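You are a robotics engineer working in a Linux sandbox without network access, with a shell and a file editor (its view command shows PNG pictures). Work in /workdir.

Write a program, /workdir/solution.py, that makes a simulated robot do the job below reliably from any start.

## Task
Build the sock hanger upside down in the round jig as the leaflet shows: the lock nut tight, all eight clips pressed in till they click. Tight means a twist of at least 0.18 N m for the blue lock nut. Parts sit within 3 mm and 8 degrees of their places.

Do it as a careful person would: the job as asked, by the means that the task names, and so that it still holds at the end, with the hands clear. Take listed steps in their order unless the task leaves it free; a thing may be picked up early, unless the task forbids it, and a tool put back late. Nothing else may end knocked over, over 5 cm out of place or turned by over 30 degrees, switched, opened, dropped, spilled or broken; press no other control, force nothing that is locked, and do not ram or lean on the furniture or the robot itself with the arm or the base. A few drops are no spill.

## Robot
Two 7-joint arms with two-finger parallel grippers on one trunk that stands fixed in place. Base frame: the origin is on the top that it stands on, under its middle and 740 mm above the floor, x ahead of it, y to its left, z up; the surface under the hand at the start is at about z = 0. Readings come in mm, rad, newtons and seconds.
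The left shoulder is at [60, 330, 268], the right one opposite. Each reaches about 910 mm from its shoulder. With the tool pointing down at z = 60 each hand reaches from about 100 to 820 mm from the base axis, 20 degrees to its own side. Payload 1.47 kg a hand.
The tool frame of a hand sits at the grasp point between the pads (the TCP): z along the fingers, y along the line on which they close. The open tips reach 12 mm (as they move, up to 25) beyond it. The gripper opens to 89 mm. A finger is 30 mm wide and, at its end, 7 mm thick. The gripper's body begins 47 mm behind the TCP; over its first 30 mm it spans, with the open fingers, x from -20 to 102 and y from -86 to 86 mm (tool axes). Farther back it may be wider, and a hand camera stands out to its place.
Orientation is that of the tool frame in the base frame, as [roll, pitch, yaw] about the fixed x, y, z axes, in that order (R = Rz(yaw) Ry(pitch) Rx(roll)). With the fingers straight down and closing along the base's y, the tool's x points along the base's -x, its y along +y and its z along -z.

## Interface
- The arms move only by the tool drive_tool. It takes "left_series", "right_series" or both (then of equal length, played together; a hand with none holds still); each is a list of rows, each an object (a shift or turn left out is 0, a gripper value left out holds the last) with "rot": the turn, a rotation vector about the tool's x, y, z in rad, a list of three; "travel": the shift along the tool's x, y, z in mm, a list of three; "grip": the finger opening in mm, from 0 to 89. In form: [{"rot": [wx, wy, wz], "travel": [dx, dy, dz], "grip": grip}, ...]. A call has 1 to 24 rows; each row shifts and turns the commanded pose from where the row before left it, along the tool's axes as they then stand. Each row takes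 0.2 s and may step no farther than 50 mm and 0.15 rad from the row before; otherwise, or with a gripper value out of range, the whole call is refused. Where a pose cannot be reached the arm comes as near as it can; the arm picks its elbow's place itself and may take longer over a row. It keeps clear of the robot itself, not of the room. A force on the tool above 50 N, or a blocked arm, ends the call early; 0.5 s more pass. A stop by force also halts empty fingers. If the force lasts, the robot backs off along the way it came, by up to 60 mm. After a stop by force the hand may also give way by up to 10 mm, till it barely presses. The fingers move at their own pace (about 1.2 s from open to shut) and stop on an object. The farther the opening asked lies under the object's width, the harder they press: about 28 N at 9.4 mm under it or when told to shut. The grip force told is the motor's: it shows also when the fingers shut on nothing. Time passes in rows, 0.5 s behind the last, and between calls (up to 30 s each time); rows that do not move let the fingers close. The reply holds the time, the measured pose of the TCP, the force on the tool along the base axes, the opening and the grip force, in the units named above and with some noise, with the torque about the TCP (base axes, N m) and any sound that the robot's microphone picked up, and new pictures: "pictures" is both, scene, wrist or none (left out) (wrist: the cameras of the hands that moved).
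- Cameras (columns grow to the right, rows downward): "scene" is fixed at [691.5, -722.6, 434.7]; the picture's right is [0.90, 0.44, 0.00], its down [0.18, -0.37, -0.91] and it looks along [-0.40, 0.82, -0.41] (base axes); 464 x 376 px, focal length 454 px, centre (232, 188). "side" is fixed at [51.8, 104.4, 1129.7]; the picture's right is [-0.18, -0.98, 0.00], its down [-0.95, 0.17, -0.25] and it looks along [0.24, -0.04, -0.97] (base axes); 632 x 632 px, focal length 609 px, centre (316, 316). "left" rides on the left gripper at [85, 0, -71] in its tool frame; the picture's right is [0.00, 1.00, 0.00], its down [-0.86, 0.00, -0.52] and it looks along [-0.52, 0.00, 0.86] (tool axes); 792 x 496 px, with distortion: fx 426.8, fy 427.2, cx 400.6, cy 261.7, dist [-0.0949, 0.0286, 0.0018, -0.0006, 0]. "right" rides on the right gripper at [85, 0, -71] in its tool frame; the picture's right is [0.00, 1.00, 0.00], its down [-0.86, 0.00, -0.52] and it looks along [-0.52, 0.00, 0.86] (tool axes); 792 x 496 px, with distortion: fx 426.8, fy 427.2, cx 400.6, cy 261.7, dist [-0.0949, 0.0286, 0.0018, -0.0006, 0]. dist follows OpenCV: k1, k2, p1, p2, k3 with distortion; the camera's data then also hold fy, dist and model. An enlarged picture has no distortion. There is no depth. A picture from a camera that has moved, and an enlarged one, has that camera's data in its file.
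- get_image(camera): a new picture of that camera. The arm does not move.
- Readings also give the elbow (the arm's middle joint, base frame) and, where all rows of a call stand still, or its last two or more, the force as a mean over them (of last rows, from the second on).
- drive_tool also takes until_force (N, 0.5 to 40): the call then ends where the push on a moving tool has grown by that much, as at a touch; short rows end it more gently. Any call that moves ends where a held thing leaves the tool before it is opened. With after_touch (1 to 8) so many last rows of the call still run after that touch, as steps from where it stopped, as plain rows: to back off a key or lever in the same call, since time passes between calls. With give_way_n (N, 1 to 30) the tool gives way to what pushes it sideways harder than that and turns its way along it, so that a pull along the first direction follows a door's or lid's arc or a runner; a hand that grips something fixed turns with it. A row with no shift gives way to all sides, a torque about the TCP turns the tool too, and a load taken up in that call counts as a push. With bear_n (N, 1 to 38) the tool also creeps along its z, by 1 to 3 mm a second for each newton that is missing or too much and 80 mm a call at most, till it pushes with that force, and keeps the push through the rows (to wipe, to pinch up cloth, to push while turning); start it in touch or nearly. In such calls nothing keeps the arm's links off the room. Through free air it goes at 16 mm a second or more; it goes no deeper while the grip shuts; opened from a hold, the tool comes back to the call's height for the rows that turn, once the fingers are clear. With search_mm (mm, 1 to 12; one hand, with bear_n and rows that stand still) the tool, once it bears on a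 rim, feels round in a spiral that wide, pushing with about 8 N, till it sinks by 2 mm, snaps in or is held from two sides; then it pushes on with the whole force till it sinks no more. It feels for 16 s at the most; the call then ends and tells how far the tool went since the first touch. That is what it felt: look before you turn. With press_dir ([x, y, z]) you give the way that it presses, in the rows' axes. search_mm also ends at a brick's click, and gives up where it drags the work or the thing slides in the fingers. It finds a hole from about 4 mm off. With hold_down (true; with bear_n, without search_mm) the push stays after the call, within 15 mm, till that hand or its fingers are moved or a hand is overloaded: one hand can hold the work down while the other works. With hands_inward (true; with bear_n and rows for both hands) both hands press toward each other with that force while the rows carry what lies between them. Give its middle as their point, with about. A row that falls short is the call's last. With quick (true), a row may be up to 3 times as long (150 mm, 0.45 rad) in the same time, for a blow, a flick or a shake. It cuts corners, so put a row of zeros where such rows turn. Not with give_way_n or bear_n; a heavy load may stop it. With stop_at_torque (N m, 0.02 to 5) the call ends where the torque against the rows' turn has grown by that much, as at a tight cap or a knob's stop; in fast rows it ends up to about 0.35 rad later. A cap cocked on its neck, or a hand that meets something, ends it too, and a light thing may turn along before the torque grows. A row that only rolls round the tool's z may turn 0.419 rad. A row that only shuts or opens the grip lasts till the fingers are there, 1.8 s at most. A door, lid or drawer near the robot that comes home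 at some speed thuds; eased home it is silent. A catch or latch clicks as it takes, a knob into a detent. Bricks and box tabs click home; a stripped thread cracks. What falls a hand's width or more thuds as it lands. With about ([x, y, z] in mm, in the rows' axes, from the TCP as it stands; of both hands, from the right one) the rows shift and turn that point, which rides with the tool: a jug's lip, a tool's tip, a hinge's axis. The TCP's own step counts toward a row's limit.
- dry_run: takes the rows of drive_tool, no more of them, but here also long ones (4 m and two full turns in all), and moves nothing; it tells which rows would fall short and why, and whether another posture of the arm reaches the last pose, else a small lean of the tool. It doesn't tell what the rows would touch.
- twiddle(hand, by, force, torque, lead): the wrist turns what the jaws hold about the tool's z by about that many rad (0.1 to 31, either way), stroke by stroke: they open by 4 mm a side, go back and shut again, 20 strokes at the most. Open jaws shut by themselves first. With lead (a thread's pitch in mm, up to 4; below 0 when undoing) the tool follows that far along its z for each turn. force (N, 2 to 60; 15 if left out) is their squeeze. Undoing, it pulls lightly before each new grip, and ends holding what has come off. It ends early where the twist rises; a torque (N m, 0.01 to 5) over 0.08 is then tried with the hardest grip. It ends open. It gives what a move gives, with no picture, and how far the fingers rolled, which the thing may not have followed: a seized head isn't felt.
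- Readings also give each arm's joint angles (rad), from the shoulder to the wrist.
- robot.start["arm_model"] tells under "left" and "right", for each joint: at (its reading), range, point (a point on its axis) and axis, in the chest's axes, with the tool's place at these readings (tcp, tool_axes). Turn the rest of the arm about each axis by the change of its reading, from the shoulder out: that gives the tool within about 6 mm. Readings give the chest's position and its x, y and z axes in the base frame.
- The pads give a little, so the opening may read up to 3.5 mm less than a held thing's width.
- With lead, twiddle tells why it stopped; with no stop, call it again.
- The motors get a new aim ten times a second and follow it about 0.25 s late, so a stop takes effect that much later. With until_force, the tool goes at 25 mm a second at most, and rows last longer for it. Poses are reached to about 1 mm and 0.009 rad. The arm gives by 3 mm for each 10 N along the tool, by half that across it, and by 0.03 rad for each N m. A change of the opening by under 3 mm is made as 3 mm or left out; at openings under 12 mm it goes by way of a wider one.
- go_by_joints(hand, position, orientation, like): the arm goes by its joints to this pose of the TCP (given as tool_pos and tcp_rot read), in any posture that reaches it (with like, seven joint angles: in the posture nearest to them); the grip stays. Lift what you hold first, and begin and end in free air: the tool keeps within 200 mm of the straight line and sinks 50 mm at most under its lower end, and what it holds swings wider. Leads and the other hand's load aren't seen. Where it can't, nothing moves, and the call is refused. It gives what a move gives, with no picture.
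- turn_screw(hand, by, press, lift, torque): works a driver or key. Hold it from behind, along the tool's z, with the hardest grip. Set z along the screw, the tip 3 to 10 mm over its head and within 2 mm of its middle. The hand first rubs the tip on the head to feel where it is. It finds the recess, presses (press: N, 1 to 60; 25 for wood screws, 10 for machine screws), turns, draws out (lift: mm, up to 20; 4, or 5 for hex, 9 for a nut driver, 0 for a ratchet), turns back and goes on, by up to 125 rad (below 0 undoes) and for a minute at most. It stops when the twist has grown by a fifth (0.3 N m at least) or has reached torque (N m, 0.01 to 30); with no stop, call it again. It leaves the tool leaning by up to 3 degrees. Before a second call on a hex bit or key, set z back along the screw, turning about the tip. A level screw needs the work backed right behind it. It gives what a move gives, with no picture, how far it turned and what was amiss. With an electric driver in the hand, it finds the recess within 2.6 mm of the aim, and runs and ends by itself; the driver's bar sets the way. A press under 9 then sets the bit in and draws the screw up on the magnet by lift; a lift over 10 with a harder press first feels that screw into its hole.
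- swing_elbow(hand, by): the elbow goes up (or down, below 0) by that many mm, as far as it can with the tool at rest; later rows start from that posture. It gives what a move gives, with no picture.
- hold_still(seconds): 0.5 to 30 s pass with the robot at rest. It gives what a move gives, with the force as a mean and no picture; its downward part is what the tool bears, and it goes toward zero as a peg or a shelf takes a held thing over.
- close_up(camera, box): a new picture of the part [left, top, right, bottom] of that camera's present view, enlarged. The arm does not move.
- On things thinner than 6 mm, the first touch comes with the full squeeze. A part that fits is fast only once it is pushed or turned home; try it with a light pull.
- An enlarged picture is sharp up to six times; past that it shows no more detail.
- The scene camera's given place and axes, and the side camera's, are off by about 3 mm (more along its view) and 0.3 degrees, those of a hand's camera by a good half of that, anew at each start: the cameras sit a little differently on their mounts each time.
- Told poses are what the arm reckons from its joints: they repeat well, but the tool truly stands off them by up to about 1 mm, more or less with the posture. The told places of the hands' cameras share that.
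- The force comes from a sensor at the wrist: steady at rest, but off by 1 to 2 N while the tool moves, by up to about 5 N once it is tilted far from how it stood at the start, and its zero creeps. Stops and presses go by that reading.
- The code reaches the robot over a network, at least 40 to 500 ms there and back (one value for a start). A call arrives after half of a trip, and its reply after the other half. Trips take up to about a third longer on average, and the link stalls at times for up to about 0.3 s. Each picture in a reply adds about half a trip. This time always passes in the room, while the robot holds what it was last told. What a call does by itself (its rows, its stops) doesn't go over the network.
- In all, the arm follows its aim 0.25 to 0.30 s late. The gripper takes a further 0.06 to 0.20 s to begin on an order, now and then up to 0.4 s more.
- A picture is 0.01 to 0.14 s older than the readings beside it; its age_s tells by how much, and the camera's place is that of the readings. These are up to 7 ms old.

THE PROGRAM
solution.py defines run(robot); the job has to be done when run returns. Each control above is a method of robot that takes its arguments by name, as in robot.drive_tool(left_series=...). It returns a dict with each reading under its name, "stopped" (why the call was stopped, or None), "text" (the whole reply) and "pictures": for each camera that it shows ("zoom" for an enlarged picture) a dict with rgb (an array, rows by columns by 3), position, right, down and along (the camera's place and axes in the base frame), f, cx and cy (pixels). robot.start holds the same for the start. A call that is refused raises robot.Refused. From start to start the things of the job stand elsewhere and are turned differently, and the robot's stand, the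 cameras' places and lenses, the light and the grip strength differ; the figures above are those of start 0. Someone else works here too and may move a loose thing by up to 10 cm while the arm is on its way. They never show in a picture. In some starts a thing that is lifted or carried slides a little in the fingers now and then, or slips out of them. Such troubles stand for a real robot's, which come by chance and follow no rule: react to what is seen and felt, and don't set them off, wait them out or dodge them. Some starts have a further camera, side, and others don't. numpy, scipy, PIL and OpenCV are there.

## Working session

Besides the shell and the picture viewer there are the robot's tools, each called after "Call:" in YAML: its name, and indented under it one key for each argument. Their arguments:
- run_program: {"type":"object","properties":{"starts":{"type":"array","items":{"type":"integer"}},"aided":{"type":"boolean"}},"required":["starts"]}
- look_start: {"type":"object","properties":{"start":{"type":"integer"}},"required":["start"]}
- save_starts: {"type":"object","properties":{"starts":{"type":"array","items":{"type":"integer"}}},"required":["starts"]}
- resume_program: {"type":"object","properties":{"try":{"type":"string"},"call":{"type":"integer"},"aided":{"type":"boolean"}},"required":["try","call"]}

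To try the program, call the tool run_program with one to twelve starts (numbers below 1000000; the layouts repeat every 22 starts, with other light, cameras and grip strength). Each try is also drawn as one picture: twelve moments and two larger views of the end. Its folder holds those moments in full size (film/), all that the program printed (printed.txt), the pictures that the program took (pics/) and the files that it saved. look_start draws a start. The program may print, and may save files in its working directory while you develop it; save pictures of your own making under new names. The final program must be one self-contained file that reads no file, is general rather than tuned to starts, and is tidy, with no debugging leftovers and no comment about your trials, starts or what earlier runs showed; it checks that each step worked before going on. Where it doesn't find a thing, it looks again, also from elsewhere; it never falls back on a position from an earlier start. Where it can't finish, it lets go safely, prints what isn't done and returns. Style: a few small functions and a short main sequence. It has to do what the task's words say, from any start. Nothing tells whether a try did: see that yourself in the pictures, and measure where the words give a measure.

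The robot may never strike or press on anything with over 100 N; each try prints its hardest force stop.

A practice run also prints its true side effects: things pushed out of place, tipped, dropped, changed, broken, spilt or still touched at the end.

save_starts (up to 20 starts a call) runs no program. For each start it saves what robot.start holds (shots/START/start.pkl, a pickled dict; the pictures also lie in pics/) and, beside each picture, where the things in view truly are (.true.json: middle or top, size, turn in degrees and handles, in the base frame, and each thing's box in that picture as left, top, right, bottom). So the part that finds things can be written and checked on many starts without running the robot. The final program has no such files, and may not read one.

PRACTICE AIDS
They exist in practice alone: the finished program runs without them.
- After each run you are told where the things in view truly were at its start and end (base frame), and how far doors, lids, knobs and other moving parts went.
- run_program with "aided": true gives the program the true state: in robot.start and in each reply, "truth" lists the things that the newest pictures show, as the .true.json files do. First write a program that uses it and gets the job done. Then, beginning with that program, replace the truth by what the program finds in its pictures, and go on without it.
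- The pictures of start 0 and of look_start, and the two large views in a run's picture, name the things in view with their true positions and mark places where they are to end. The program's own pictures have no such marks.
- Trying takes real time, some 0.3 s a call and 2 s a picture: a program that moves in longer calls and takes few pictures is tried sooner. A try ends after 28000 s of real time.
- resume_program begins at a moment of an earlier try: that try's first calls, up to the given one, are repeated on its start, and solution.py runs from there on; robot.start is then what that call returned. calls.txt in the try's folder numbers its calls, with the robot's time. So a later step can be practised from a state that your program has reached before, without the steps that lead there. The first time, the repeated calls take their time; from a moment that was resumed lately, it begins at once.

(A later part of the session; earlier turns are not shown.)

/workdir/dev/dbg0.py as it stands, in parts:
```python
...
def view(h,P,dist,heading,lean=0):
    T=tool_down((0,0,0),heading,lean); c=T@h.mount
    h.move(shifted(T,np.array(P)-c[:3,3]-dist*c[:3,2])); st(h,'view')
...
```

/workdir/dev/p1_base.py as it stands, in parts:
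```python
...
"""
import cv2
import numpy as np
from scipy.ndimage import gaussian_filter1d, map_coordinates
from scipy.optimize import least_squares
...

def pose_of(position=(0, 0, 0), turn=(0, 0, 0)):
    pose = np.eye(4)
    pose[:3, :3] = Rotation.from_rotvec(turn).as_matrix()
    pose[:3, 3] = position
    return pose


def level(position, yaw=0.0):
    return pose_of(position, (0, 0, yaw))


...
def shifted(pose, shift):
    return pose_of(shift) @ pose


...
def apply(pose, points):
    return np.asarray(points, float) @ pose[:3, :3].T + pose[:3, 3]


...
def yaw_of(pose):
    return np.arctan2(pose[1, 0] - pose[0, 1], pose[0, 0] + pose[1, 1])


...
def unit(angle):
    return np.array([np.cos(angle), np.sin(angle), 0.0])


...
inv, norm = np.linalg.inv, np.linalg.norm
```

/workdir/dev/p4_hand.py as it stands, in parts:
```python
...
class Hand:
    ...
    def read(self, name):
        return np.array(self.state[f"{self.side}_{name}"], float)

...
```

```bash
cd /workdir; cat > dev/p2_shapes.py <<'E'


# ---------------------------------------------------------------- shapes of the things

JIG_TOP, JIG_RADIUS, REST_TOP, PIN_CIRCLE, TRAY_TOP = 58.0, 144.0, 72.0, 21.5, 16.0


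class Solid:
    """A convex piece. Its colour names the contrast that its outline is found by."""

    def __init__(self, vertices, colour=None):
        self.vertices, self.colour = np.asarray(vertices, float), colour
        self.faces = np.unique(ConvexHull(self.vertices).equations.round(4), axis=0)

    def hides(self, eye, points, grow, reach=1.0):
        """Which sight lines pass through it, up to reach times the way to their point."""
        outside = self.faces[:, :3] @ eye + self.faces[:, 3] - grow
        rate = (points - eye) @ self.faces[:, :3].T + 1e-9
        crossing = -outside / rate
        enter = np.where(rate < 0, crossing, 0).max(1)
        return enter < np.where(rate > 0, crossing, reach).min(1).clip(max=reach)

    def filling(self, pitch=4.0):
        low, high = self.vertices.min(0), self.vertices.max(0)
        axes = [np.linspace(a, b, int((b - a) / pitch) + 2) for a, b in zip(low, high)]
        grid = np.stack(np.meshgrid(*axes), -1).reshape(-1, 3)
        return np.vstack([self.vertices, grid[(grid @ self.faces[:, :3].T + self.faces[:, 3]).max(1) < 0.01]])


class Shape:
    """Solids, and rims on upper faces: (anticlockwise corners, contrast of the inside)."""

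    def __init__(self, solids, rims=(), folds=1):
        self.solids, self.rims, self.folds = solids, rims, folds
        self.vertices = np.vstack([s.vertices for s in solids])
        self.middle = (self.vertices.min(0) + self.vertices.max(0)) / 2
        self.radius = norm(self.vertices - self.middle, axis=1).max()

    @cached_property
    def cloud(self):
        return np.vstack([s.filling() for s in self.solids])


def circle(radius, z, centre=(0, 0, 0), count=32):
    return np.array([radius * unit(a) for a in np.linspace(0, 2 * np.pi, count + 1)]) + (*centre[:2], z)


def oblong(x0, x1, half, z, y=0.0):
    return np.array([(x0, y + half, z), (x0, y - half, z), (x1, y - half, z), (x1, y + half, z), (x0, y + half, z)])


def turned(profile, colour, centre=(0, 0, 0), count=32):
    return Solid(np.vstack([circle(r, z, centre, count)[1:] for r, z in profile]), colour)


def block(x0, x1, half, z0, z1, colour=None, y=0.0, yaw=0.0):
    corners = np.vstack([oblong(x0, x1, half, z, y)[1:] for z in (z0, z1)])
    return Solid(apply(level((0, 0, 0), yaw), corners), colour)


def spoke_colour(spoke):
    return "orange" if spoke % 2 else "teal"


def arm_length(colour):
    return 106.0 if colour == "teal" else 70.0


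def make_jig():
    solids = [turned([(JIG_RADIUS, 44), (JIG_RADIUS, JIG_TOP)], None, count=48), block(-50, 50, 35, 0, 44)]
    rims = [(oblong(-24.3, 24.3, 4.6, JIG_TOP), "dark")]
    for spoke in range(8):
        colour, yaw = spoke_colour(spoke), spoke * np.pi / 4
        end = PIN_CIRCLE + arm_length(colour)
        solids.append(block(end - 25, end + 8, 9, JIG_TOP, REST_TOP, yaw=yaw))
        solids += [block(end - 25, end - 13, 2.3, REST_TOP, REST_TOP + 5.5, y=y, yaw=yaw) for y in (-6.9, 6.9)]
        stripe = np.roll(oblong(35, end - 27, 3, JIG_TOP)[:4], 1, axis=0)
        rims.append((apply(level((0, 0, 0), yaw), stripe), colour))
    return Shape(solids, rims, folds=2)


def make_hook():
    head = [turned([(13, 0), (13, 3.6)], "pale"), block(-5.9, 5.9, 5.9, 3.6, 13, "pale"),
            turned([(5.4, 13), (5.4, 36), (4.6, 37.6)], "pale", count=16)]
    bend = [(16.8 * np.cos(a), 0, 16.8 * np.sin(a) - 31.5) for a in np.radians(np.linspace(135, 365, 9))]
    spine = np.array([(0, 0, 0), (0, 0, -9.5), *bend])
    along = np.gradient(spine, axis=0)
    rings = [apply(pose_of(p, (0, np.arctan2(d[0], d[2]), 0)), circle(4, 0, count=12)[1:]) for p, d in zip(spine, along)]
    return Shape(head + [Solid(np.vstack(pair), "pale") for pair in zip(rings, rings[1:])]), Shape(head, folds=2)


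def make_stand(head):
    rims = [(oblong(-24.3, 24.3, 4.6, 0), "dark"), (oblong(-36, 36, 22, 0), "wood")]
    return Shape(head.solids + [block(-36, 36, 22, -JIG_TOP, 0)], rims, folds=2)


def make_hub():
    pins = [turned([(2.75, 10), (2.75, 15.3), (1.75, 17)], spoke_colour(k), PIN_CIRCLE * unit(k * np.pi / 4), 12)
            for k in range(8)]
    return Shape([turned([(29.4, 0), (29.4, 10)], "any", count=48)] + pins, [(oblong(-6.35, 6.35, 6.35, 10), "any")], 4)


def make_arm(colour):
    end = (arm_length(colour), 0, 0)
    solids = [turned([(7.3, 0), (7.3, 8)], colour), turned([(8.8, 0), (8.8, 15)], colour, end),
              block(6, 17, 4, 0, 8, colour), block(15.5, end[0] - 7.5, 3.9, 0, 11.7, colour)]
    return Shape(solids, [(circle(3.25, 8), "dark"), (circle(5.35, 15, end), "dark"), (circle(8.8, 15, end), "light")])


def make_clip():
    def jaws(*profile):
        return Solid(np.vstack([oblong(-x, x, 5.9, z)[1:] for x, z in profile]), "yellow")
    return Shape([turned([(2.7, -10), (3.9, -8.2), (3.9, 0)], "yellow", count=16), turned([(7.3, 0), (7.3, 2.4)], "yellow"),
                  jaws((7.2, 2.4), (5.9, 17)), jaws((5.9, 17), (5.9, 31), (3.0, 40))], folds=2)


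JIG, HUB, CLIP = make_jig(), make_hub(), make_clip()
HOOK, HOOK_HEAD = make_hook()
STAND = make_stand(HOOK_HEAD)
ARMS = {colour: make_arm(colour) for colour in ("teal", "orange")}
NUT = Shape([turned([(27.3, 0), (27.3, 4)], "blue", count=48), turned([(14.4, 4), (14.4, 21)], "blue")],
            [(circle(14.1, 21), "light")], folds=36)
COLUMN = Shape([turned([(64, 0), (64, 12)], None), turned([(48, 12), (48, 260)], None)])


def tip_reach(opening):
    """How far the finger tips stand out beyond the TCP."""
    return np.interp(opening, (0, 15, 30, 45, 60, 75, 89), (24.8, 25.1, 24.8, 23.4, 21.0, 17.2, 12.0))


def gripper_boxes(opening):
    """Lower and upper corners, in the tool frame, of fingers, knuckles, body, camera and cable box."""
    tip, gap = tip_reach(opening), opening / 2
    boxes = [((-22, -58, -150), (22, 58, -47)), ((20, -22, -105), (102, 22, -47)), ((-75, -30, -170), (40, 30, -85))]
    for x, out, back, front in ((15, 7, 50, 0), (9, 14, 50, 9), (19, 35, 75, 48)):
        boxes += [((-x, gap, tip - back), (x, gap + out, tip - front)), ((-x, -gap - out, tip - back), (x, -gap, tip - front))]
    return np.array(boxes, float)


def finger_shape(opening):
    return Shape([block(a[0], b[0], (b[1] - a[1]) / 2, a[2], b[2], y=(a[1] + b[1]) / 2) for a, b in gripper_boxes(opening)[3:]])
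E
cat > dev/p3_vision.py <<'E'


# ---------------------------------------------------------------- seeing

CONTRASTS = {"teal": (-1, 1, 0), "orange": (1, -1.1, -0.2), "blue": (-1, 0, 1), "yellow": (-0.3, 1, -1.1),
             "pale": (-0.3, 0, 1), "wood": (1, 0, -1), "light": (0.4, 0.4, 0.4), "dark": (-0.4, -0.4, -0.4)}
HUES = {"teal": (150, 200, 0.3), "orange": (8, 33, 0.58), "blue": (205, 245, 0.35), "yellow": (40, 66, 0.62),
        "wood": (24, 52, 0.27)}


class View:
    """A picture with its camera; covers are the (shape, pose) pairs that may hide what is sought."""

    def __init__(self, picture, error=np.zeros(6), gains=1.0, offset=(0, 0, 0)):
        self.lens, self.covers = picture, []
        self.rgb = (picture["rgb"] * gains).astype(np.float32)
        axes = Rotation.from_matrix(np.array([picture[k] for k in ("right", "down", "along")]).T)
        self.told = pose_of(picture["position"] + np.array(offset), axes.as_rotvec())
        self.pose = self.told @ pose_of(error[:3], error[3:])
        self.size = np.array(self.rgb.shape[1::-1])
        self.focal = np.array([picture["f"], picture.get("fy", picture["f"])])
        self.centre = np.array([picture["cx"], picture["cy"]]) - 0.5
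        self.dist = np.array(picture.get("dist", np.zeros(5)), float)

    def project(self, points, camera=None):
        x, y, z = apply(inv(self.pose if camera is None else camera), points).T
        x, y = (x / z.clip(1)).clip(-1.6, 1.6), (y / z.clip(1)).clip(-1.6, 1.6)
        k1, k2, p1, p2, k3 = self.dist
        r = x * x + y * y
        gain = 1 + r * (k1 + r * (k2 + r * k3))
        bent = (x * gain + 2 * p1 * x * y + p2 * (r + 2 * x * x), y * gain + p1 * (r + 2 * y * y) + 2 * p2 * x * y)
        return np.stack(bent, -1) * self.focal + self.centre

    def on_level(self, pixels, z):
        flat = (np.reshape(pixels, (-1, 1, 2)) - self.centre) / self.focal
        flat = cv2.undistortPoints(flat, np.eye(3), self.dist)[:, 0]
        rays = np.c_[flat, np.ones(len(flat))] @ self.pose[:3, :3].T
        return (self.pose[:3, 3] + rays * (z - self.pose[2, 3]) / rays[:, 2:].clip(max=-0.02)).squeeze()

    def scale(self, point):
        """Pixels per mm at a point."""
        return self.focal[0] / max(apply(inv(self.pose), point)[2], 1)

    def shows(self, points, margin=4):
        pixels = self.project(points)
        return ((pixels > margin) & (pixels < self.size - margin)).all(-1)

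    def uncovered(self, points, covers):
        free = self.shows(points)
        for shape, pose in covers:
            back = inv(pose)
            eye, local = apply(back, self.pose[:3, 3]), apply(back, points)
            for solid in shape.solids:
                free &= ~solid.hides(eye, local, grow=0.8, reach=0.985)
        return free

    @cached_property
    def hsv(self):
        return cv2.split(cv2.cvtColor(cv2.GaussianBlur(self.rgb, (0, 0), 0.8) / 255, cv2.COLOR_RGB2HSV))

    def mask(self, colour):
        hue, saturation, value = self.hsv
        if colour == "pale":
            return (saturation < 0.25) & (value > 1.45 * np.median(value[(saturation < 0.25) & (value > 0.14)].clip(max=0.45)))
        low, high, least = HUES[colour]
        return (hue > low) & (hue < high) & (saturation > least) & (value > 0.12)


def strung(corners, pixels, spacing):
    """Points and directions along a polyline, evenly spaced in the picture."""
    way = np.r_[0, np.cumsum(norm(np.diff(pixels, axis=0), axis=1))]
    count = int(np.clip(way[-1] / spacing, 8, 90))
    at = (np.arange(count) + 0.5) / count * way[-1]
    leg = np.clip(np.searchsorted(way, at) - 1, 0, len(corners) - 2)
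    along = corners[leg + 1] - corners[leg]
    share = (at - way[leg]) / np.maximum(way[leg + 1] - way[leg], 1e-9)
    return corners[leg] + along * share[:, None], along / norm(along, axis=1, keepdims=True)


def edges(view, shape, pose, covers):
    """The visible edge points of a shape: (points, directions, contrasts), in the shape's frame."""
    eye, spacing = apply(inv(pose), view.pose[:3, 3]), max(2.5, 1.6 * view.scale(apply(pose, shape.middle)))
    found = []
    for solid in (s for s in shape.solids if s.colour):
        pixels = view.project(apply(pose, solid.vertices))
        hull = cv2.convexHull(pixels.astype(np.float32), clockwise=True, returnPoints=False).ravel()
        hull = np.r_[hull, hull[0]]
        points, along = strung(solid.vertices[hull], pixels[hull], spacing)
        free = np.ones(len(points), bool)
        for other in (s for s in shape.solids if s is not solid):
            alike = other.colour == solid.colour
            free &= ~other.hides(eye, points, grow=0.15 if alike else -0.15, reach=9.0 if alike else 1.0)
        found.append((points[free], along[free], [solid.colour] * free.sum()))
    for corners, colour in shape.rims:
        points, along = strung(corners, view.project(apply(pose, corners)), spacing)
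        free = points[:, 2] < eye[2]
        for solid in shape.solids:
            free &= ~solid.hides(eye, points, grow=-0.3)
        found.append((points[free], along[free], [colour] * free.sum()))
    points, along, colours = (np.concatenate(column) for column in zip(*found))
    free = view.uncovered(apply(pose, points), view.covers + list(covers))
    return points[free], along[free], colours[free]


def match(view, shape, pose, covers, reach):
    """Seeks each edge point across its edge, within reach mm: (points, pixels, normals, found)."""
    points, along, colours = edges(view, shape, pose, covers)
    if len(points) == 0:
        return points, points[:, :2], points[:, :2], np.zeros(0, bool)
    pixels = view.project(apply(pose, points))
    tangents = view.project(apply(pose, points + 0.1 * along)) - pixels
    tangents /= norm(tangents, axis=1, keepdims=True) + 1e-9
    normals = tangents[:, ::-1] * (-1, 1)
    span = np.ceil(max(2.0, reach * view.scale(apply(pose, shape.middle))))
    steps = np.arange(-span - 3, span + 3.1, 0.5)
    grid = (pixels[:, None] + normals[:, None] * steps[:, None]).astype(np.float32)
    profile = sum(cv2.remap(view.rgb, grid + np.float32(k * tangents[:, None]), None, cv2.INTER_LINEAR,
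                            borderMode=cv2.BORDER_REPLICATE) for k in (-1, 0, 1)) / 3
    slopes = gaussian_filter1d(profile, 1.8, axis=1, order=1) * 2
    weights = np.array([CONTRASTS.get(colour, (0, 0, 0)) for colour in colours])
    fall = np.where((colours == "any")[:, None], norm(slopes, axis=2) / 2, -np.einsum("nsc,nc->ns", slopes, weights))
    best = np.argmax((fall * np.exp(-0.7 * (steps / span) ** 2))[:, 6:-6], axis=1) + 6
    rows = np.arange(len(points))
    for _ in range(2):
        best += np.argmax([fall[rows, best + k] for k in (-1, 0, 1)], axis=0) - 1
    before, peak, after = (fall[rows, best + k] for k in (-1, 0, 1))
    found = (peak > 2.0) & (peak >= before) & (peak >= after)
    offsets = steps[best] + 0.25 * ((before - after) / np.minimum(before - 2 * peak + after, -1e-6)).clip(-2, 2)
    return points, pixels + normals * offsets[:, None], normals, found


def misfit(view, pose, matched, camera=None):
    """Distances in mm between edge points and the edges found for them."""
    points, pixels, normals, found = matched
    world = apply(pose, points[found])
    gaps = ((view.project(world, camera) - pixels[found]) * normals[found]).sum(1)
    return gaps / view.scale(world.mean(0)) if found.any() else gaps


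def softened(gaps, limit):
    return np.sign(gaps) * limit * np.sqrt(np.log1p((gaps / limit) ** 2))


FLAT = (20, 20, 0.3, 0.002, 0.002, 1.0)
FREE = (20, 20, 20, 1.0, 1.0, 1.0)


def fit(views, shape, guess, slack=FLAT, covers=(), reach=5.0, axes=np.eye(4)):
    """The pose near a guess that fits the pictures, and the share of its edges that is seen there.

    slack tells how far it may shift along and turn about the given axes, at the shape's middle.
    """
    pivot, slack = axes.copy(), np.array(slack)
    pivot[:3, 3] = apply(guess, shape.middle)
    held = inv(pivot) @ guess

    def pose_at(change):
        return pivot @ pose_of(change[:3] * slack[:3], change[3:] * slack[3:]) @ held

    change = np.zeros(6)
    for span in np.r_[reach, np.geomspace(reach, 0.8, 4)]:
        matches = [match(view, shape, pose_at(change), covers, span) for view in views]
        if sum(m[3].sum() for m in matches) < 8:
            return guess, 0.0

        def errors(trial):
            gaps = np.concatenate([misfit(view, pose_at(trial), m) for view, m in zip(views, matches)])
            return np.r_[softened(gaps, span / 3), trial * 0.7]
        change = least_squares(errors, change, method="lm", max_nfev=60).x
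    pose, limit = pose_at(change), max(0.35, 0.7 / views[0].scale(pivot[:3, 3]))
    good = sum((abs(misfit(view, pose, m)) < limit).sum() for view, m in zip(views, matches))
    return pose, good / max(sum(len(m[0]) for m in matches), 20)


def silhouette(view, shape, pose, corner, size):
    canvas = np.zeros(size[::-1], np.uint8)
    for solid in (s for s in shape.solids if s.colour):
        pixels = (view.project(apply(pose, solid.vertices)) - corner) * 8
        cv2.fillConvexPoly(canvas, cv2.convexHull(pixels.astype(np.int32)), 1, shift=3)
    return canvas.astype(np.float32)


def likeliest(view, shape, stances, mask, pixel, wander):
    """For each stance, the level poses near a pixel whose silhouettes are most like the mask."""
    results = []
    for stance, folds in stances:
        middle = apply(stance, shape.middle)
        centre = view.on_level(pixel, middle[2])
        half = int(shape.radius * view.scale(centre) * 1.35) + 5
        pixel = np.round(pixel).astype(int)
        patch = cv2.getRectSubPix(mask, (2 * (half + wander) + 1,) * 2, tuple(map(float, pixel)))
        border, trials = np.ones((2 * int(1.5 * view.scale(centre)) + 3,) * 2), []
        for yaw in np.arange(0, 2 * np.pi / folds - 0.01, np.pi / 24):
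            pose = level((*centre[:2], 0), yaw) @ pose_of((-middle[0], -middle[1], 0)) @ stance
            stencil = silhouette(view, shape, pose, pixel - half, (2 * half + 1,) * 2)
            overlap = cv2.matchTemplate(patch, 1.6 * stencil - 0.6 * cv2.dilate(stencil, border), cv2.TM_CCORR)
            _, most, _, at = cv2.minMaxLoc(overlap)
            trials.append((most / max(stencil.sum(), 1), shifted(pose, view.on_level(pixel + at - wander, middle[2]) - centre)))
        scores = np.array([score for score, _ in trials])
        results += [t for t, peak in zip(trials, (scores >= np.roll(scores, 1)) & (scores >= np.roll(scores, -1))) if peak]
    return sorted(results, key=lambda result: -result[0])[:4]


def spot(view, shape, colour, stances, where, covers=(), least=0.55):
    """All things of one shape in a picture, among the places that pass where: [(pose, score)]."""
    mask, things = view.mask(colour).astype(np.float32), []
    count, labels, stats, centres = cv2.connectedComponentsWithStats(mask.astype(np.uint8))
    height = apply(stances[0][0], shape.middle)[2]
    for label in range(1, count):
        centre, blob = view.on_level(centres[label], height), labels == label
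        area = silhouette(view, shape, shifted(stances[0][0], centre - apply(stances[0][0], shape.middle)),
                          0, tuple(view.size)).sum() if stats[label, 4] > 40 and where(centre) else 0
        while 0.35 * area < blob.sum() < 6 * area:
            pixels = np.argwhere(blob)[:, ::-1]
            wander = int(np.ptp(pixels, axis=0).max() * (0.5 if len(pixels) > 1.3 * area else 0.35)) + 2
            guesses = likeliest(view, shape, stances, mask, pixels.mean(0), wander)
            fits = [fit([view], shape, pose, covers=covers, reach=4) for share, pose in guesses if share > 0.3]
            pose, score = max(fits, key=lambda f: f[1], default=(None, 0))
            if score < least:
                break
            things.append((pose, score))
            taken = cv2.dilate(silhouette(view, shape, pose, 0, tuple(view.size)), np.ones((5, 5))) > 0
            if not (blob & taken).any():
                break
            blob &= ~taken
    return things
E
sed -i 's/^import cv2$/from functools import cached_property\n\nimport cv2/; s/, map_coordinates//' dev/p1_base.py
cat > dev/vt.py <<'E'
import pickle,json,glob,time,sys
for f in ('p1_base','p2_shapes','p3_vision'): exec(open('/workdir/dev/%s.py'%f).read())
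np.set_printoptions(precision=2,suppress=True,linewidth=150)
def draw(view,items,im=None,covers=()):
    im=view.lens['rgb'][:,:,::-1].copy() if im is None else im
    for shape,pose in items:
        m=match(view,shape,pose,covers,.8); g=np.full(len(m[0]),9.); g[m[3]]=abs(misfit(view,pose,m))
        for u,e in zip(view.project(apply(pose,m[0])),g): cv2.circle(im,tuple(np.int32(u*16)),12,(0,255,0) if e<.4 else (0,0,255),-1,16,4)
    return im
E
cat > /tmp/t.py <<'E'
exec(open('/workdir/dev/vt.py').read())
ims=[]
for i in (0,1,6,8,9,17):
    s=pickle.load(open(f'/workdir/shots/{i}/start.pkl','rb'))
    for h in ('left','right'):
        v=View(s['pictures'][h]); hue,sat,val=v.hsv
        g=np.median(v.rgb[(sat<.25)&(val>.14)&(val<.45)],0); v=View(s['pictures'][h],gains=g[1]/g*(1.04,1,.96))
        v.covers=[(finger_shape(89),pose_of(s[h+'_tool_pos'],Rotation.from_euler('xyz',s[h+'_tcp_rot']).as_rotvec()))]
        items=[];t=time.time()
        for nm,sh,c,z in [('teal',ARMS['teal'],'teal',0),('or',ARMS['orange'],'orange',0),('nut',NUT,'blue',0),('hub',HUB,'pale',0),('hook',STAND,'pale',58),('clip',CLIP,'yellow',16)]:
            for p,sc in spot(v,sh,c,[(level((0,0,z)),sh.folds)],lambda c:abs(c[1])<620 and c[0]<680,least=.35):
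                items.append((sh,p)); print(i,h[0],nm,apply(p,sh.middle)[:2].round(),round(np.degrees(yaw_of(p))),round(sc,2),end=' | ')
        print(round(time.time()-t,1))
        ims.append(draw(v,items)[:330])
cv2.imwrite('/tmp/a.png',np.vstack([np.hstack(ims[r:r+2]) for r in range(0,6,2)]))
E
python3 /tmp/t.py
```

```text
0 l teal [280. 300.] -102 0.92 | 0 l teal [341. 275.] -79 0.7 | 0 l teal [410. 316.] -65 0.89 | 0 l or [252. 478.] -52 0.93 | 0 l or [332. 463.] -95 0.91 | 0 l or [475. 445.] -64 0.92 | 0 l nut [475. 205.] -4 0.85 | 0 l hub [ 471. -282.] 37 0.41 | 0 l hook [ 495. -131.] 113 0.73 | 12.7
0 r hub [ 470. -280.] 4 0.81 | 6.6
1 l teal [424. 267.] -97 0.62 | 1 l or [355. 433.] -88 0.94 | 1 l or [372. 326.] -103 0.94 | 1 l or [505. 457.] -104 0.88 | 1 l nut [502. 256.] 19 0.85 | 1 l hook [483. -81.] 64 0.79 | 9.5
1 r nut [500. 258.] -15 0.86 | 1 r hub [ 516. -268.] 2 0.83 | 1 r hook [481. -84.] 63 0.91 | 7.3
6 l teal [351. 296.] -63 0.94 | 6 l teal [439. 220.] -76 0.57 | 6 l or [277. 450.] -73 0.95 | 6 l or [448. 430.] -105 0.99 | 6 l nut [548. 255.] 0 0.84 | 6 l hub [ 531. -201.] 95 0.87 | 6 l hook [502. -73.] 74 0.88 | 6 l clip [ 303. -172.] 58 0.83 | 6 l clip [ 345. -199.] 59 0.81 | 14.0
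6 r hub [ 530. -197.] 6 0.76 | 6 r hook [501. -69.] 74 0.85 | 4.3
8 l teal [312. 270.] -98 0.91 | 8 l teal [367. 239.] -88 0.46 | 8 l or [321. 450.] -104 0.94 | 8 l or [486. 383.] -72 0.98 | 8 l nut [470. 236.] 12 0.88 | 8 l hook [ 420. -191.] 77 0.81 | 7.9
8 r hub [ 364. -323.] 6 0.7 | 8 r hook [ 424. -187.] 78 0.86 | 4.0
9 l teal [321. 330.] -85 0.62 | 9 l teal [380. 373.] -99 0.68 | 9 l or [426. 431.] -87 0.92 | 9 l or [449. 543.] -81 0.95 | 9 l nut [449. 311.] 1 0.8 | 9 l hook [567. -83.] 110 0.8 | 9 l clip [280. -54.] 66 0.6 | 9 l clip [325. -76.] 69 0.55 | 9.9
9 r hub [ 464. -220.] -1 0.48 | 9 r hook [569. -82.] 109 0.77 | 9 r clip [ 305. -115.] 72 0.83 | 9 r clip [325. -74.] 64 0.77 | 5.0
17 l teal [289. 272.] -102 0.92 | 17 l teal [355. 311.] -91 0.72 | 17 l teal [425. 294.] -91 0.92 | 17 l or [296. 462.] -79 0.95 | 17 l or [338. 474.] -88 0.98 | 17 l or [452. 459.] -66 0.99 | 17 l nut [486. 317.] -11 0.87 | 17 l hub [ 527. -296.] 30 0.42 | 17 l hook [511. -99.] 60 0.86 | 17 l clip [ 302. -130.] 93 0.87 | 17 l clip [ 304. -179.] 96 0.4 | 8.3
17 r nut [488. 318.] 16 1.0 | 17 r hub [ 523. -293.] -3 0.83 | 17 r hook [ 513. -104.] 60 0.89 | 17 r clip [ 300. -134.] 94 1.0 | 17 r clip [ 301. -180.] 92 0.93 | 17 r clip [ 303. -226.] 91 0.94 | 17 r clip [ 304. -272.] 92 0.94 | 8.6
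```

View /tmp/a.png

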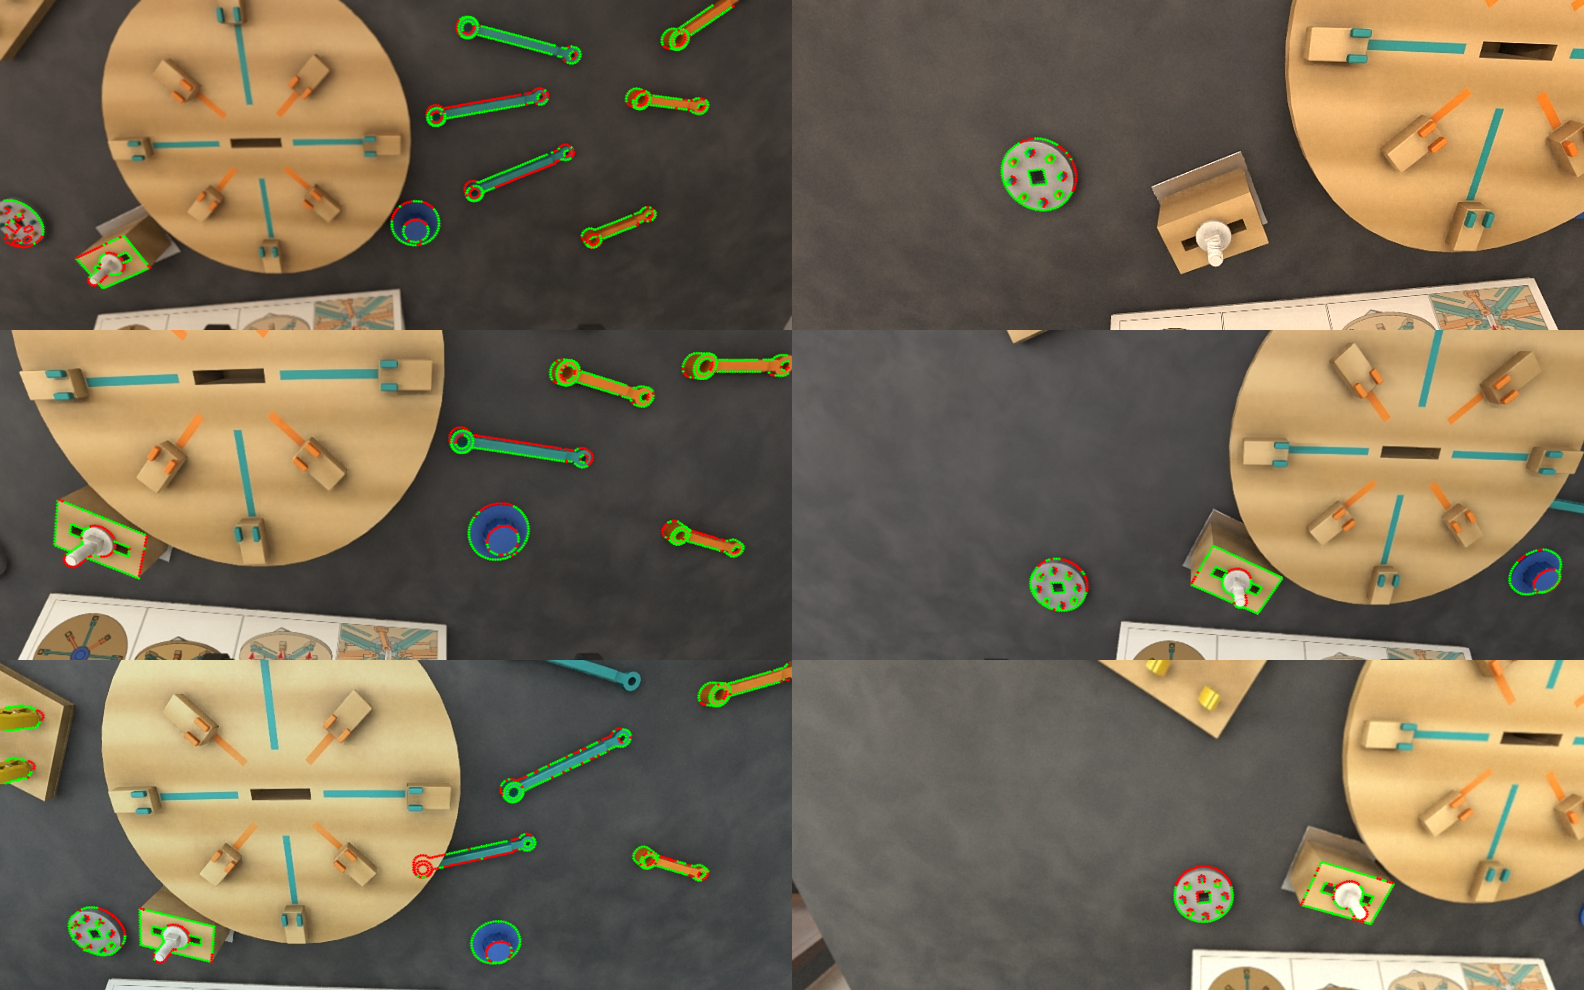

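```bash
cd /workdir; ls -la . dev runs; cat dev/p1_base.py dev/p2_shapes.py
```

```text
.:
total 36
drwxr-xr-x  7 agent agent 4096 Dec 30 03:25 .
drwxr-xr-x 22 root  root  4096 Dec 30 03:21 ..
drwxr-xr-x  2 agent agent 4096 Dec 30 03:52 dev
drwxr-xr-x  2 agent agent 4096 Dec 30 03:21 pics
drwxr-xr-x  7 agent agent 4096 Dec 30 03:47 runs
drwxr-xr-x 22 agent agent 4096 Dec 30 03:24 shots
-rw-r--r--  1 agent agent 6517 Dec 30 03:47 solution.py
drwxr-xr-x  3 agent agent 4096 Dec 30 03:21 start0

dev:
total 80
drwxr-xr-x 2 agent agent  4096 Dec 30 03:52 .
drwxr-xr-x 7 agent agent  4096 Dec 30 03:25 ..
-rw-r--r-- 1 agent agent  1132 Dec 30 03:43 dbg0.py
-rw-r--r-- 1 agent agent  1287 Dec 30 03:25 e1.py
-rw-r--r-- 1 agent agent  2190 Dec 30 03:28 e2.py
-rw-r--r-- 1 agent agent  4274 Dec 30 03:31 e3.py
-rw-r--r-- 1 agent agent  1946 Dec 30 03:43 e4.py
-rw-r--r-- 1 agent agent   917 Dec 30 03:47 e5.py
-rw-r--r-- 1 agent agent  2140 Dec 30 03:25 lib0.py
-rw-r--r-- 1 agent agent  4032 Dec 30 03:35 meas.py
-rw-r--r-- 1 agent agent   536 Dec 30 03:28 mont.py
-rw-r--r-- 1 agent agent  1820 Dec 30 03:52 p1_base.py
-rw-r--r-- 1 agent agent  6459 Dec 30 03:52 p2_shapes.py
-rw-r--r-- 1 agent agent 12050 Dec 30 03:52 p3_vision.py
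-rw-r--r-- 1 agent agent  2670 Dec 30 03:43 p4_hand.py
-rw-r--r-- 1 agent agent   569 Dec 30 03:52 vt.py

runs:
total 28
drwxr-xr-x 7 agent agent 4096 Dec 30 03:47 .
drwxr-xr-x 7 agent agent 4096 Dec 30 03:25 ..
drwxr-xr-x 4 agent agent 4096 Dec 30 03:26 002_start0
drwxr-xr-x 4 agent agent 4096 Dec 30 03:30 003_start0
drwxr-xr-x 4 agent agent 4096 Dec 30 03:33 004_start0
drwxr-xr-x 4 agent agent 4096 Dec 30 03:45 005_start0
drwxr-xr-x 4 agent agent 4096 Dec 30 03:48 006_start0
"""Builds the sock hanger in its jig: hook, hub, eight arms, lock nut, eight clips.

Lengths are in mm and poses are 4 x 4 matrices in the base frame. A hand's "heading" is the
compass direction of its tool x, the side that carries the camera.
"""
from functools import cached_property

import cv2
import numpy as np
from scipy.ndimage import gaussian_filter1d
from scipy.optimize import least_squares
from scipy.spatial import ConvexHull
from scipy.spatial.transform import Rotation


class Trouble(Exception):
    """A step did not work."""


# ---------------------------------------------------------------- poses

def pose_of(position=(0, 0, 0), turn=(0, 0, 0)):
    pose = np.eye(4)
    pose[:3, :3] = Rotation.from_rotvec(turn).as_matrix()
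    pose[:3, 3] = position
    return pose


def level(position, yaw=0.0):
    return pose_of(position, (0, 0, yaw))


def tool_down(position, heading, lean=0.0):
    return level(position, heading) @ pose_of(turn=(np.pi, 0, 0)) @ pose_of(turn=(0, lean, 0))


def shifted(pose, shift):
    return pose_of(shift) @ pose


def raised(pose, height):
    return shifted(pose, (0, 0, height))


def apply(pose, points):
    return np.asarray(points, float) @ pose[:3, :3].T + pose[:3, 3]


def turn_of(pose):
    return Rotation.from_matrix(pose[:3, :3]).as_rotvec()


def yaw_of(pose):
    return np.arctan2(pose[1, 0] - pose[0, 1], pose[0, 0] + pose[1, 1])


def heading_of(pose):
    return np.arctan2(pose[0, 1], -pose[1, 1])


def tilt_of(pose):
    return np.arccos(np.clip(pose[2, 2], -1, 1))


def wrap(angle, period=2 * np.pi):
    return (angle + period / 2) % period - period / 2


def unit(angle):
    return np.array([np.cos(angle), np.sin(angle), 0.0])


def bearing(vector):
    return np.arctan2(vector[1], vector[0])


inv, norm = np.linalg.inv, np.linalg.norm


# ---------------------------------------------------------------- shapes of the things

JIG_TOP, JIG_RADIUS, REST_TOP, PIN_CIRCLE, TRAY_TOP = 58.0, 144.0, 72.0, 21.5, 16.0


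class Solid:
    """A convex piece. Its colour names the contrast that its outline is found by."""

    def __init__(self, vertices, colour=None):
        self.vertices, self.colour = np.asarray(vertices, float), colour
        self.faces = np.unique(ConvexHull(self.vertices).equations.round(4), axis=0)

    def hides(self, eye, points, grow, reach=1.0):
        """Which sight lines pass through it, up to reach times the way to their point."""
        outside = self.faces[:, :3] @ eye + self.faces[:, 3] - grow
        rate = (points - eye) @ self.faces[:, :3].T + 1e-9
        crossing = -outside / rate
        enter = np.where(rate < 0, crossing, 0).max(1)
        return enter < np.where(rate > 0, crossing, reach).min(1).clip(max=reach)

    def filling(self, pitch=4.0):
        low, high = self.vertices.min(0), self.vertices.max(0)
        axes = [np.linspace(a, b, int((b - a) / pitch) + 2) for a, b in zip(low, high)]
        grid = np.stack(np.meshgrid(*axes), -1).reshape(-1, 3)
        return np.vstack([self.vertices, grid[(grid @ self.faces[:, :3].T + self.faces[:, 3]).max(1) < 0.01]])


class Shape:
    """Solids, and rims on upper faces: (anticlockwise corners, contrast of the inside)."""

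    def __init__(self, solids, rims=(), folds=1):
        self.solids, self.rims, self.folds = solids, rims, folds
        self.vertices = np.vstack([s.vertices for s in solids])
        self.middle = (self.vertices.min(0) + self.vertices.max(0)) / 2
        self.radius = norm(self.vertices - self.middle, axis=1).max()

    @cached_property
    def cloud(self):
        return np.vstack([s.filling() for s in self.solids])


def circle(radius, z, centre=(0, 0, 0), count=32):
    return np.array([radius * unit(a) for a in np.linspace(0, 2 * np.pi, count + 1)]) + (*centre[:2], z)


def oblong(x0, x1, half, z, y=0.0):
    return np.array([(x0, y + half, z), (x0, y - half, z), (x1, y - half, z), (x1, y + half, z), (x0, y + half, z)])


def turned(profile, colour, centre=(0, 0, 0), count=32):
    return Solid(np.vstack([circle(r, z, centre, count)[1:] for r, z in profile]), colour)


def block(x0, x1, half, z0, z1, colour=None, y=0.0, yaw=0.0):
    corners = np.vstack([oblong(x0, x1, half, z, y)[1:] for z in (z0, z1)])
    return Solid(apply(level((0, 0, 0), yaw), corners), colour)


def spoke_colour(spoke):
    return "orange" if spoke % 2 else "teal"


def arm_length(colour):
    return 106.0 if colour == "teal" else 70.0


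def make_jig():
    solids = [turned([(JIG_RADIUS, 44), (JIG_RADIUS, JIG_TOP)], None, count=48), block(-50, 50, 35, 0, 44)]
    rims = [(oblong(-24.3, 24.3, 4.6, JIG_TOP), "dark")]
    for spoke in range(8):
        colour, yaw = spoke_colour(spoke), spoke * np.pi / 4
        end = PIN_CIRCLE + arm_length(colour)
        solids.append(block(end - 25, end + 8, 9, JIG_TOP, REST_TOP, yaw=yaw))
        solids += [block(end - 25, end - 13, 2.3, REST_TOP, REST_TOP + 5.5, y=y, yaw=yaw) for y in (-6.9, 6.9)]
        stripe = np.roll(oblong(35, end - 27, 3, JIG_TOP)[:4], 1, axis=0)
        rims.append((apply(level((0, 0, 0), yaw), stripe), colour))
    return Shape(solids, rims, folds=2)


def make_hook():
    head = [turned([(13, 0), (13, 3.6)], "pale"), block(-5.9, 5.9, 5.9, 3.6, 13, "pale"),
            turned([(5.4, 13), (5.4, 36), (4.6, 37.6)], "pale", count=16)]
    bend = [(16.8 * np.cos(a), 0, 16.8 * np.sin(a) - 31.5) for a in np.radians(np.linspace(135, 365, 9))]
    spine = np.array([(0, 0, 0), (0, 0, -9.5), *bend])
    along = np.gradient(spine, axis=0)
    rings = [apply(pose_of(p, (0, np.arctan2(d[0], d[2]), 0)), circle(4, 0, count=12)[1:]) for p, d in zip(spine, along)]
    return Shape(head + [Solid(np.vstack(pair), "pale") for pair in zip(rings, rings[1:])]), Shape(head, folds=2)


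def make_stand(head):
    rims = [(oblong(-24.3, 24.3, 4.6, 0), "dark"), (oblong(-36, 36, 22, 0), "wood")]
    return Shape(head.solids + [block(-36, 36, 22, -JIG_TOP, 0)], rims, folds=2)


def make_hub():
    pins = [turned([(2.75, 10), (2.75, 15.3), (1.75, 17)], spoke_colour(k), PIN_CIRCLE * unit(k * np.pi / 4), 12)
            for k in range(8)]
    return Shape([turned([(29.4, 0), (29.4, 10)], "any", count=48)] + pins, [(oblong(-6.35, 6.35, 6.35, 10), "any")], 4)


def make_arm(colour):
    end = (arm_length(colour), 0, 0)
    solids = [turned([(7.3, 0), (7.3, 8)], colour), turned([(8.8, 0), (8.8, 15)], colour, end),
              block(6, 17, 4, 0, 8, colour), block(15.5, end[0] - 7.5, 3.9, 0, 11.7, colour)]
    return Shape(solids, [(circle(3.25, 8), "dark"), (circle(5.35, 15, end), "dark"), (circle(8.8, 15, end), "light")])


def make_clip():
    def jaws(*profile):
        return Solid(np.vstack([oblong(-x, x, 5.9, z)[1:] for x, z in profile]), "yellow")
    return Shape([turned([(2.7, -10), (3.9, -8.2), (3.9, 0)], "yellow", count=16), turned([(7.3, 0), (7.3, 2.4)], "yellow"),
                  jaws((7.2, 2.4), (5.9, 17)), jaws((5.9, 17), (5.9, 31), (3.0, 40))], folds=2)


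JIG, HUB, CLIP = make_jig(), make_hub(), make_clip()
HOOK, HOOK_HEAD = make_hook()
STAND = make_stand(HOOK_HEAD)
ARMS = {colour: make_arm(colour) for colour in ("teal", "orange")}
NUT = Shape([turned([(27.3, 0), (27.3, 4)], "blue", count=48), turned([(14.4, 4), (14.4, 21)], "blue")],
            [(circle(14.1, 21), "light")], folds=36)
COLUMN = Shape([turned([(64, 0), (64, 12)], None), turned([(48, 12), (48, 260)], None)])


def tip_reach(opening):
    """How far the finger tips stand out beyond the TCP."""
    return np.interp(opening, (0, 15, 30, 45, 60, 75, 89), (24.8, 25.1, 24.8, 23.4, 21.0, 17.2, 12.0))


def gripper_boxes(opening):
    """Lower and upper corners, in the tool frame, of fingers, knuckles, body, camera and cable box."""
    tip, gap = tip_reach(opening), opening / 2
    boxes = [((-22, -58, -150), (22, 58, -47)), ((20, -22, -105), (102, 22, -47)), ((-75, -30, -170), (40, 30, -85))]
    for x, out, back, front in ((15, 7, 50, 0), (9, 14, 50, 9), (19, 35, 75, 48)):
        boxes += [((-x, gap, tip - back), (x, gap + out, tip - front)), ((-x, -gap - out, tip - back), (x, -gap, tip - front))]
    return np.array(boxes, float)


def finger_shape(opening):
    return Shape([block(a[0], b[0], (b[1] - a[1]) / 2, a[2], b[2], y=(a[1] + b[1]) / 2) for a, b in gripper_boxes(opening)[3:]])
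```

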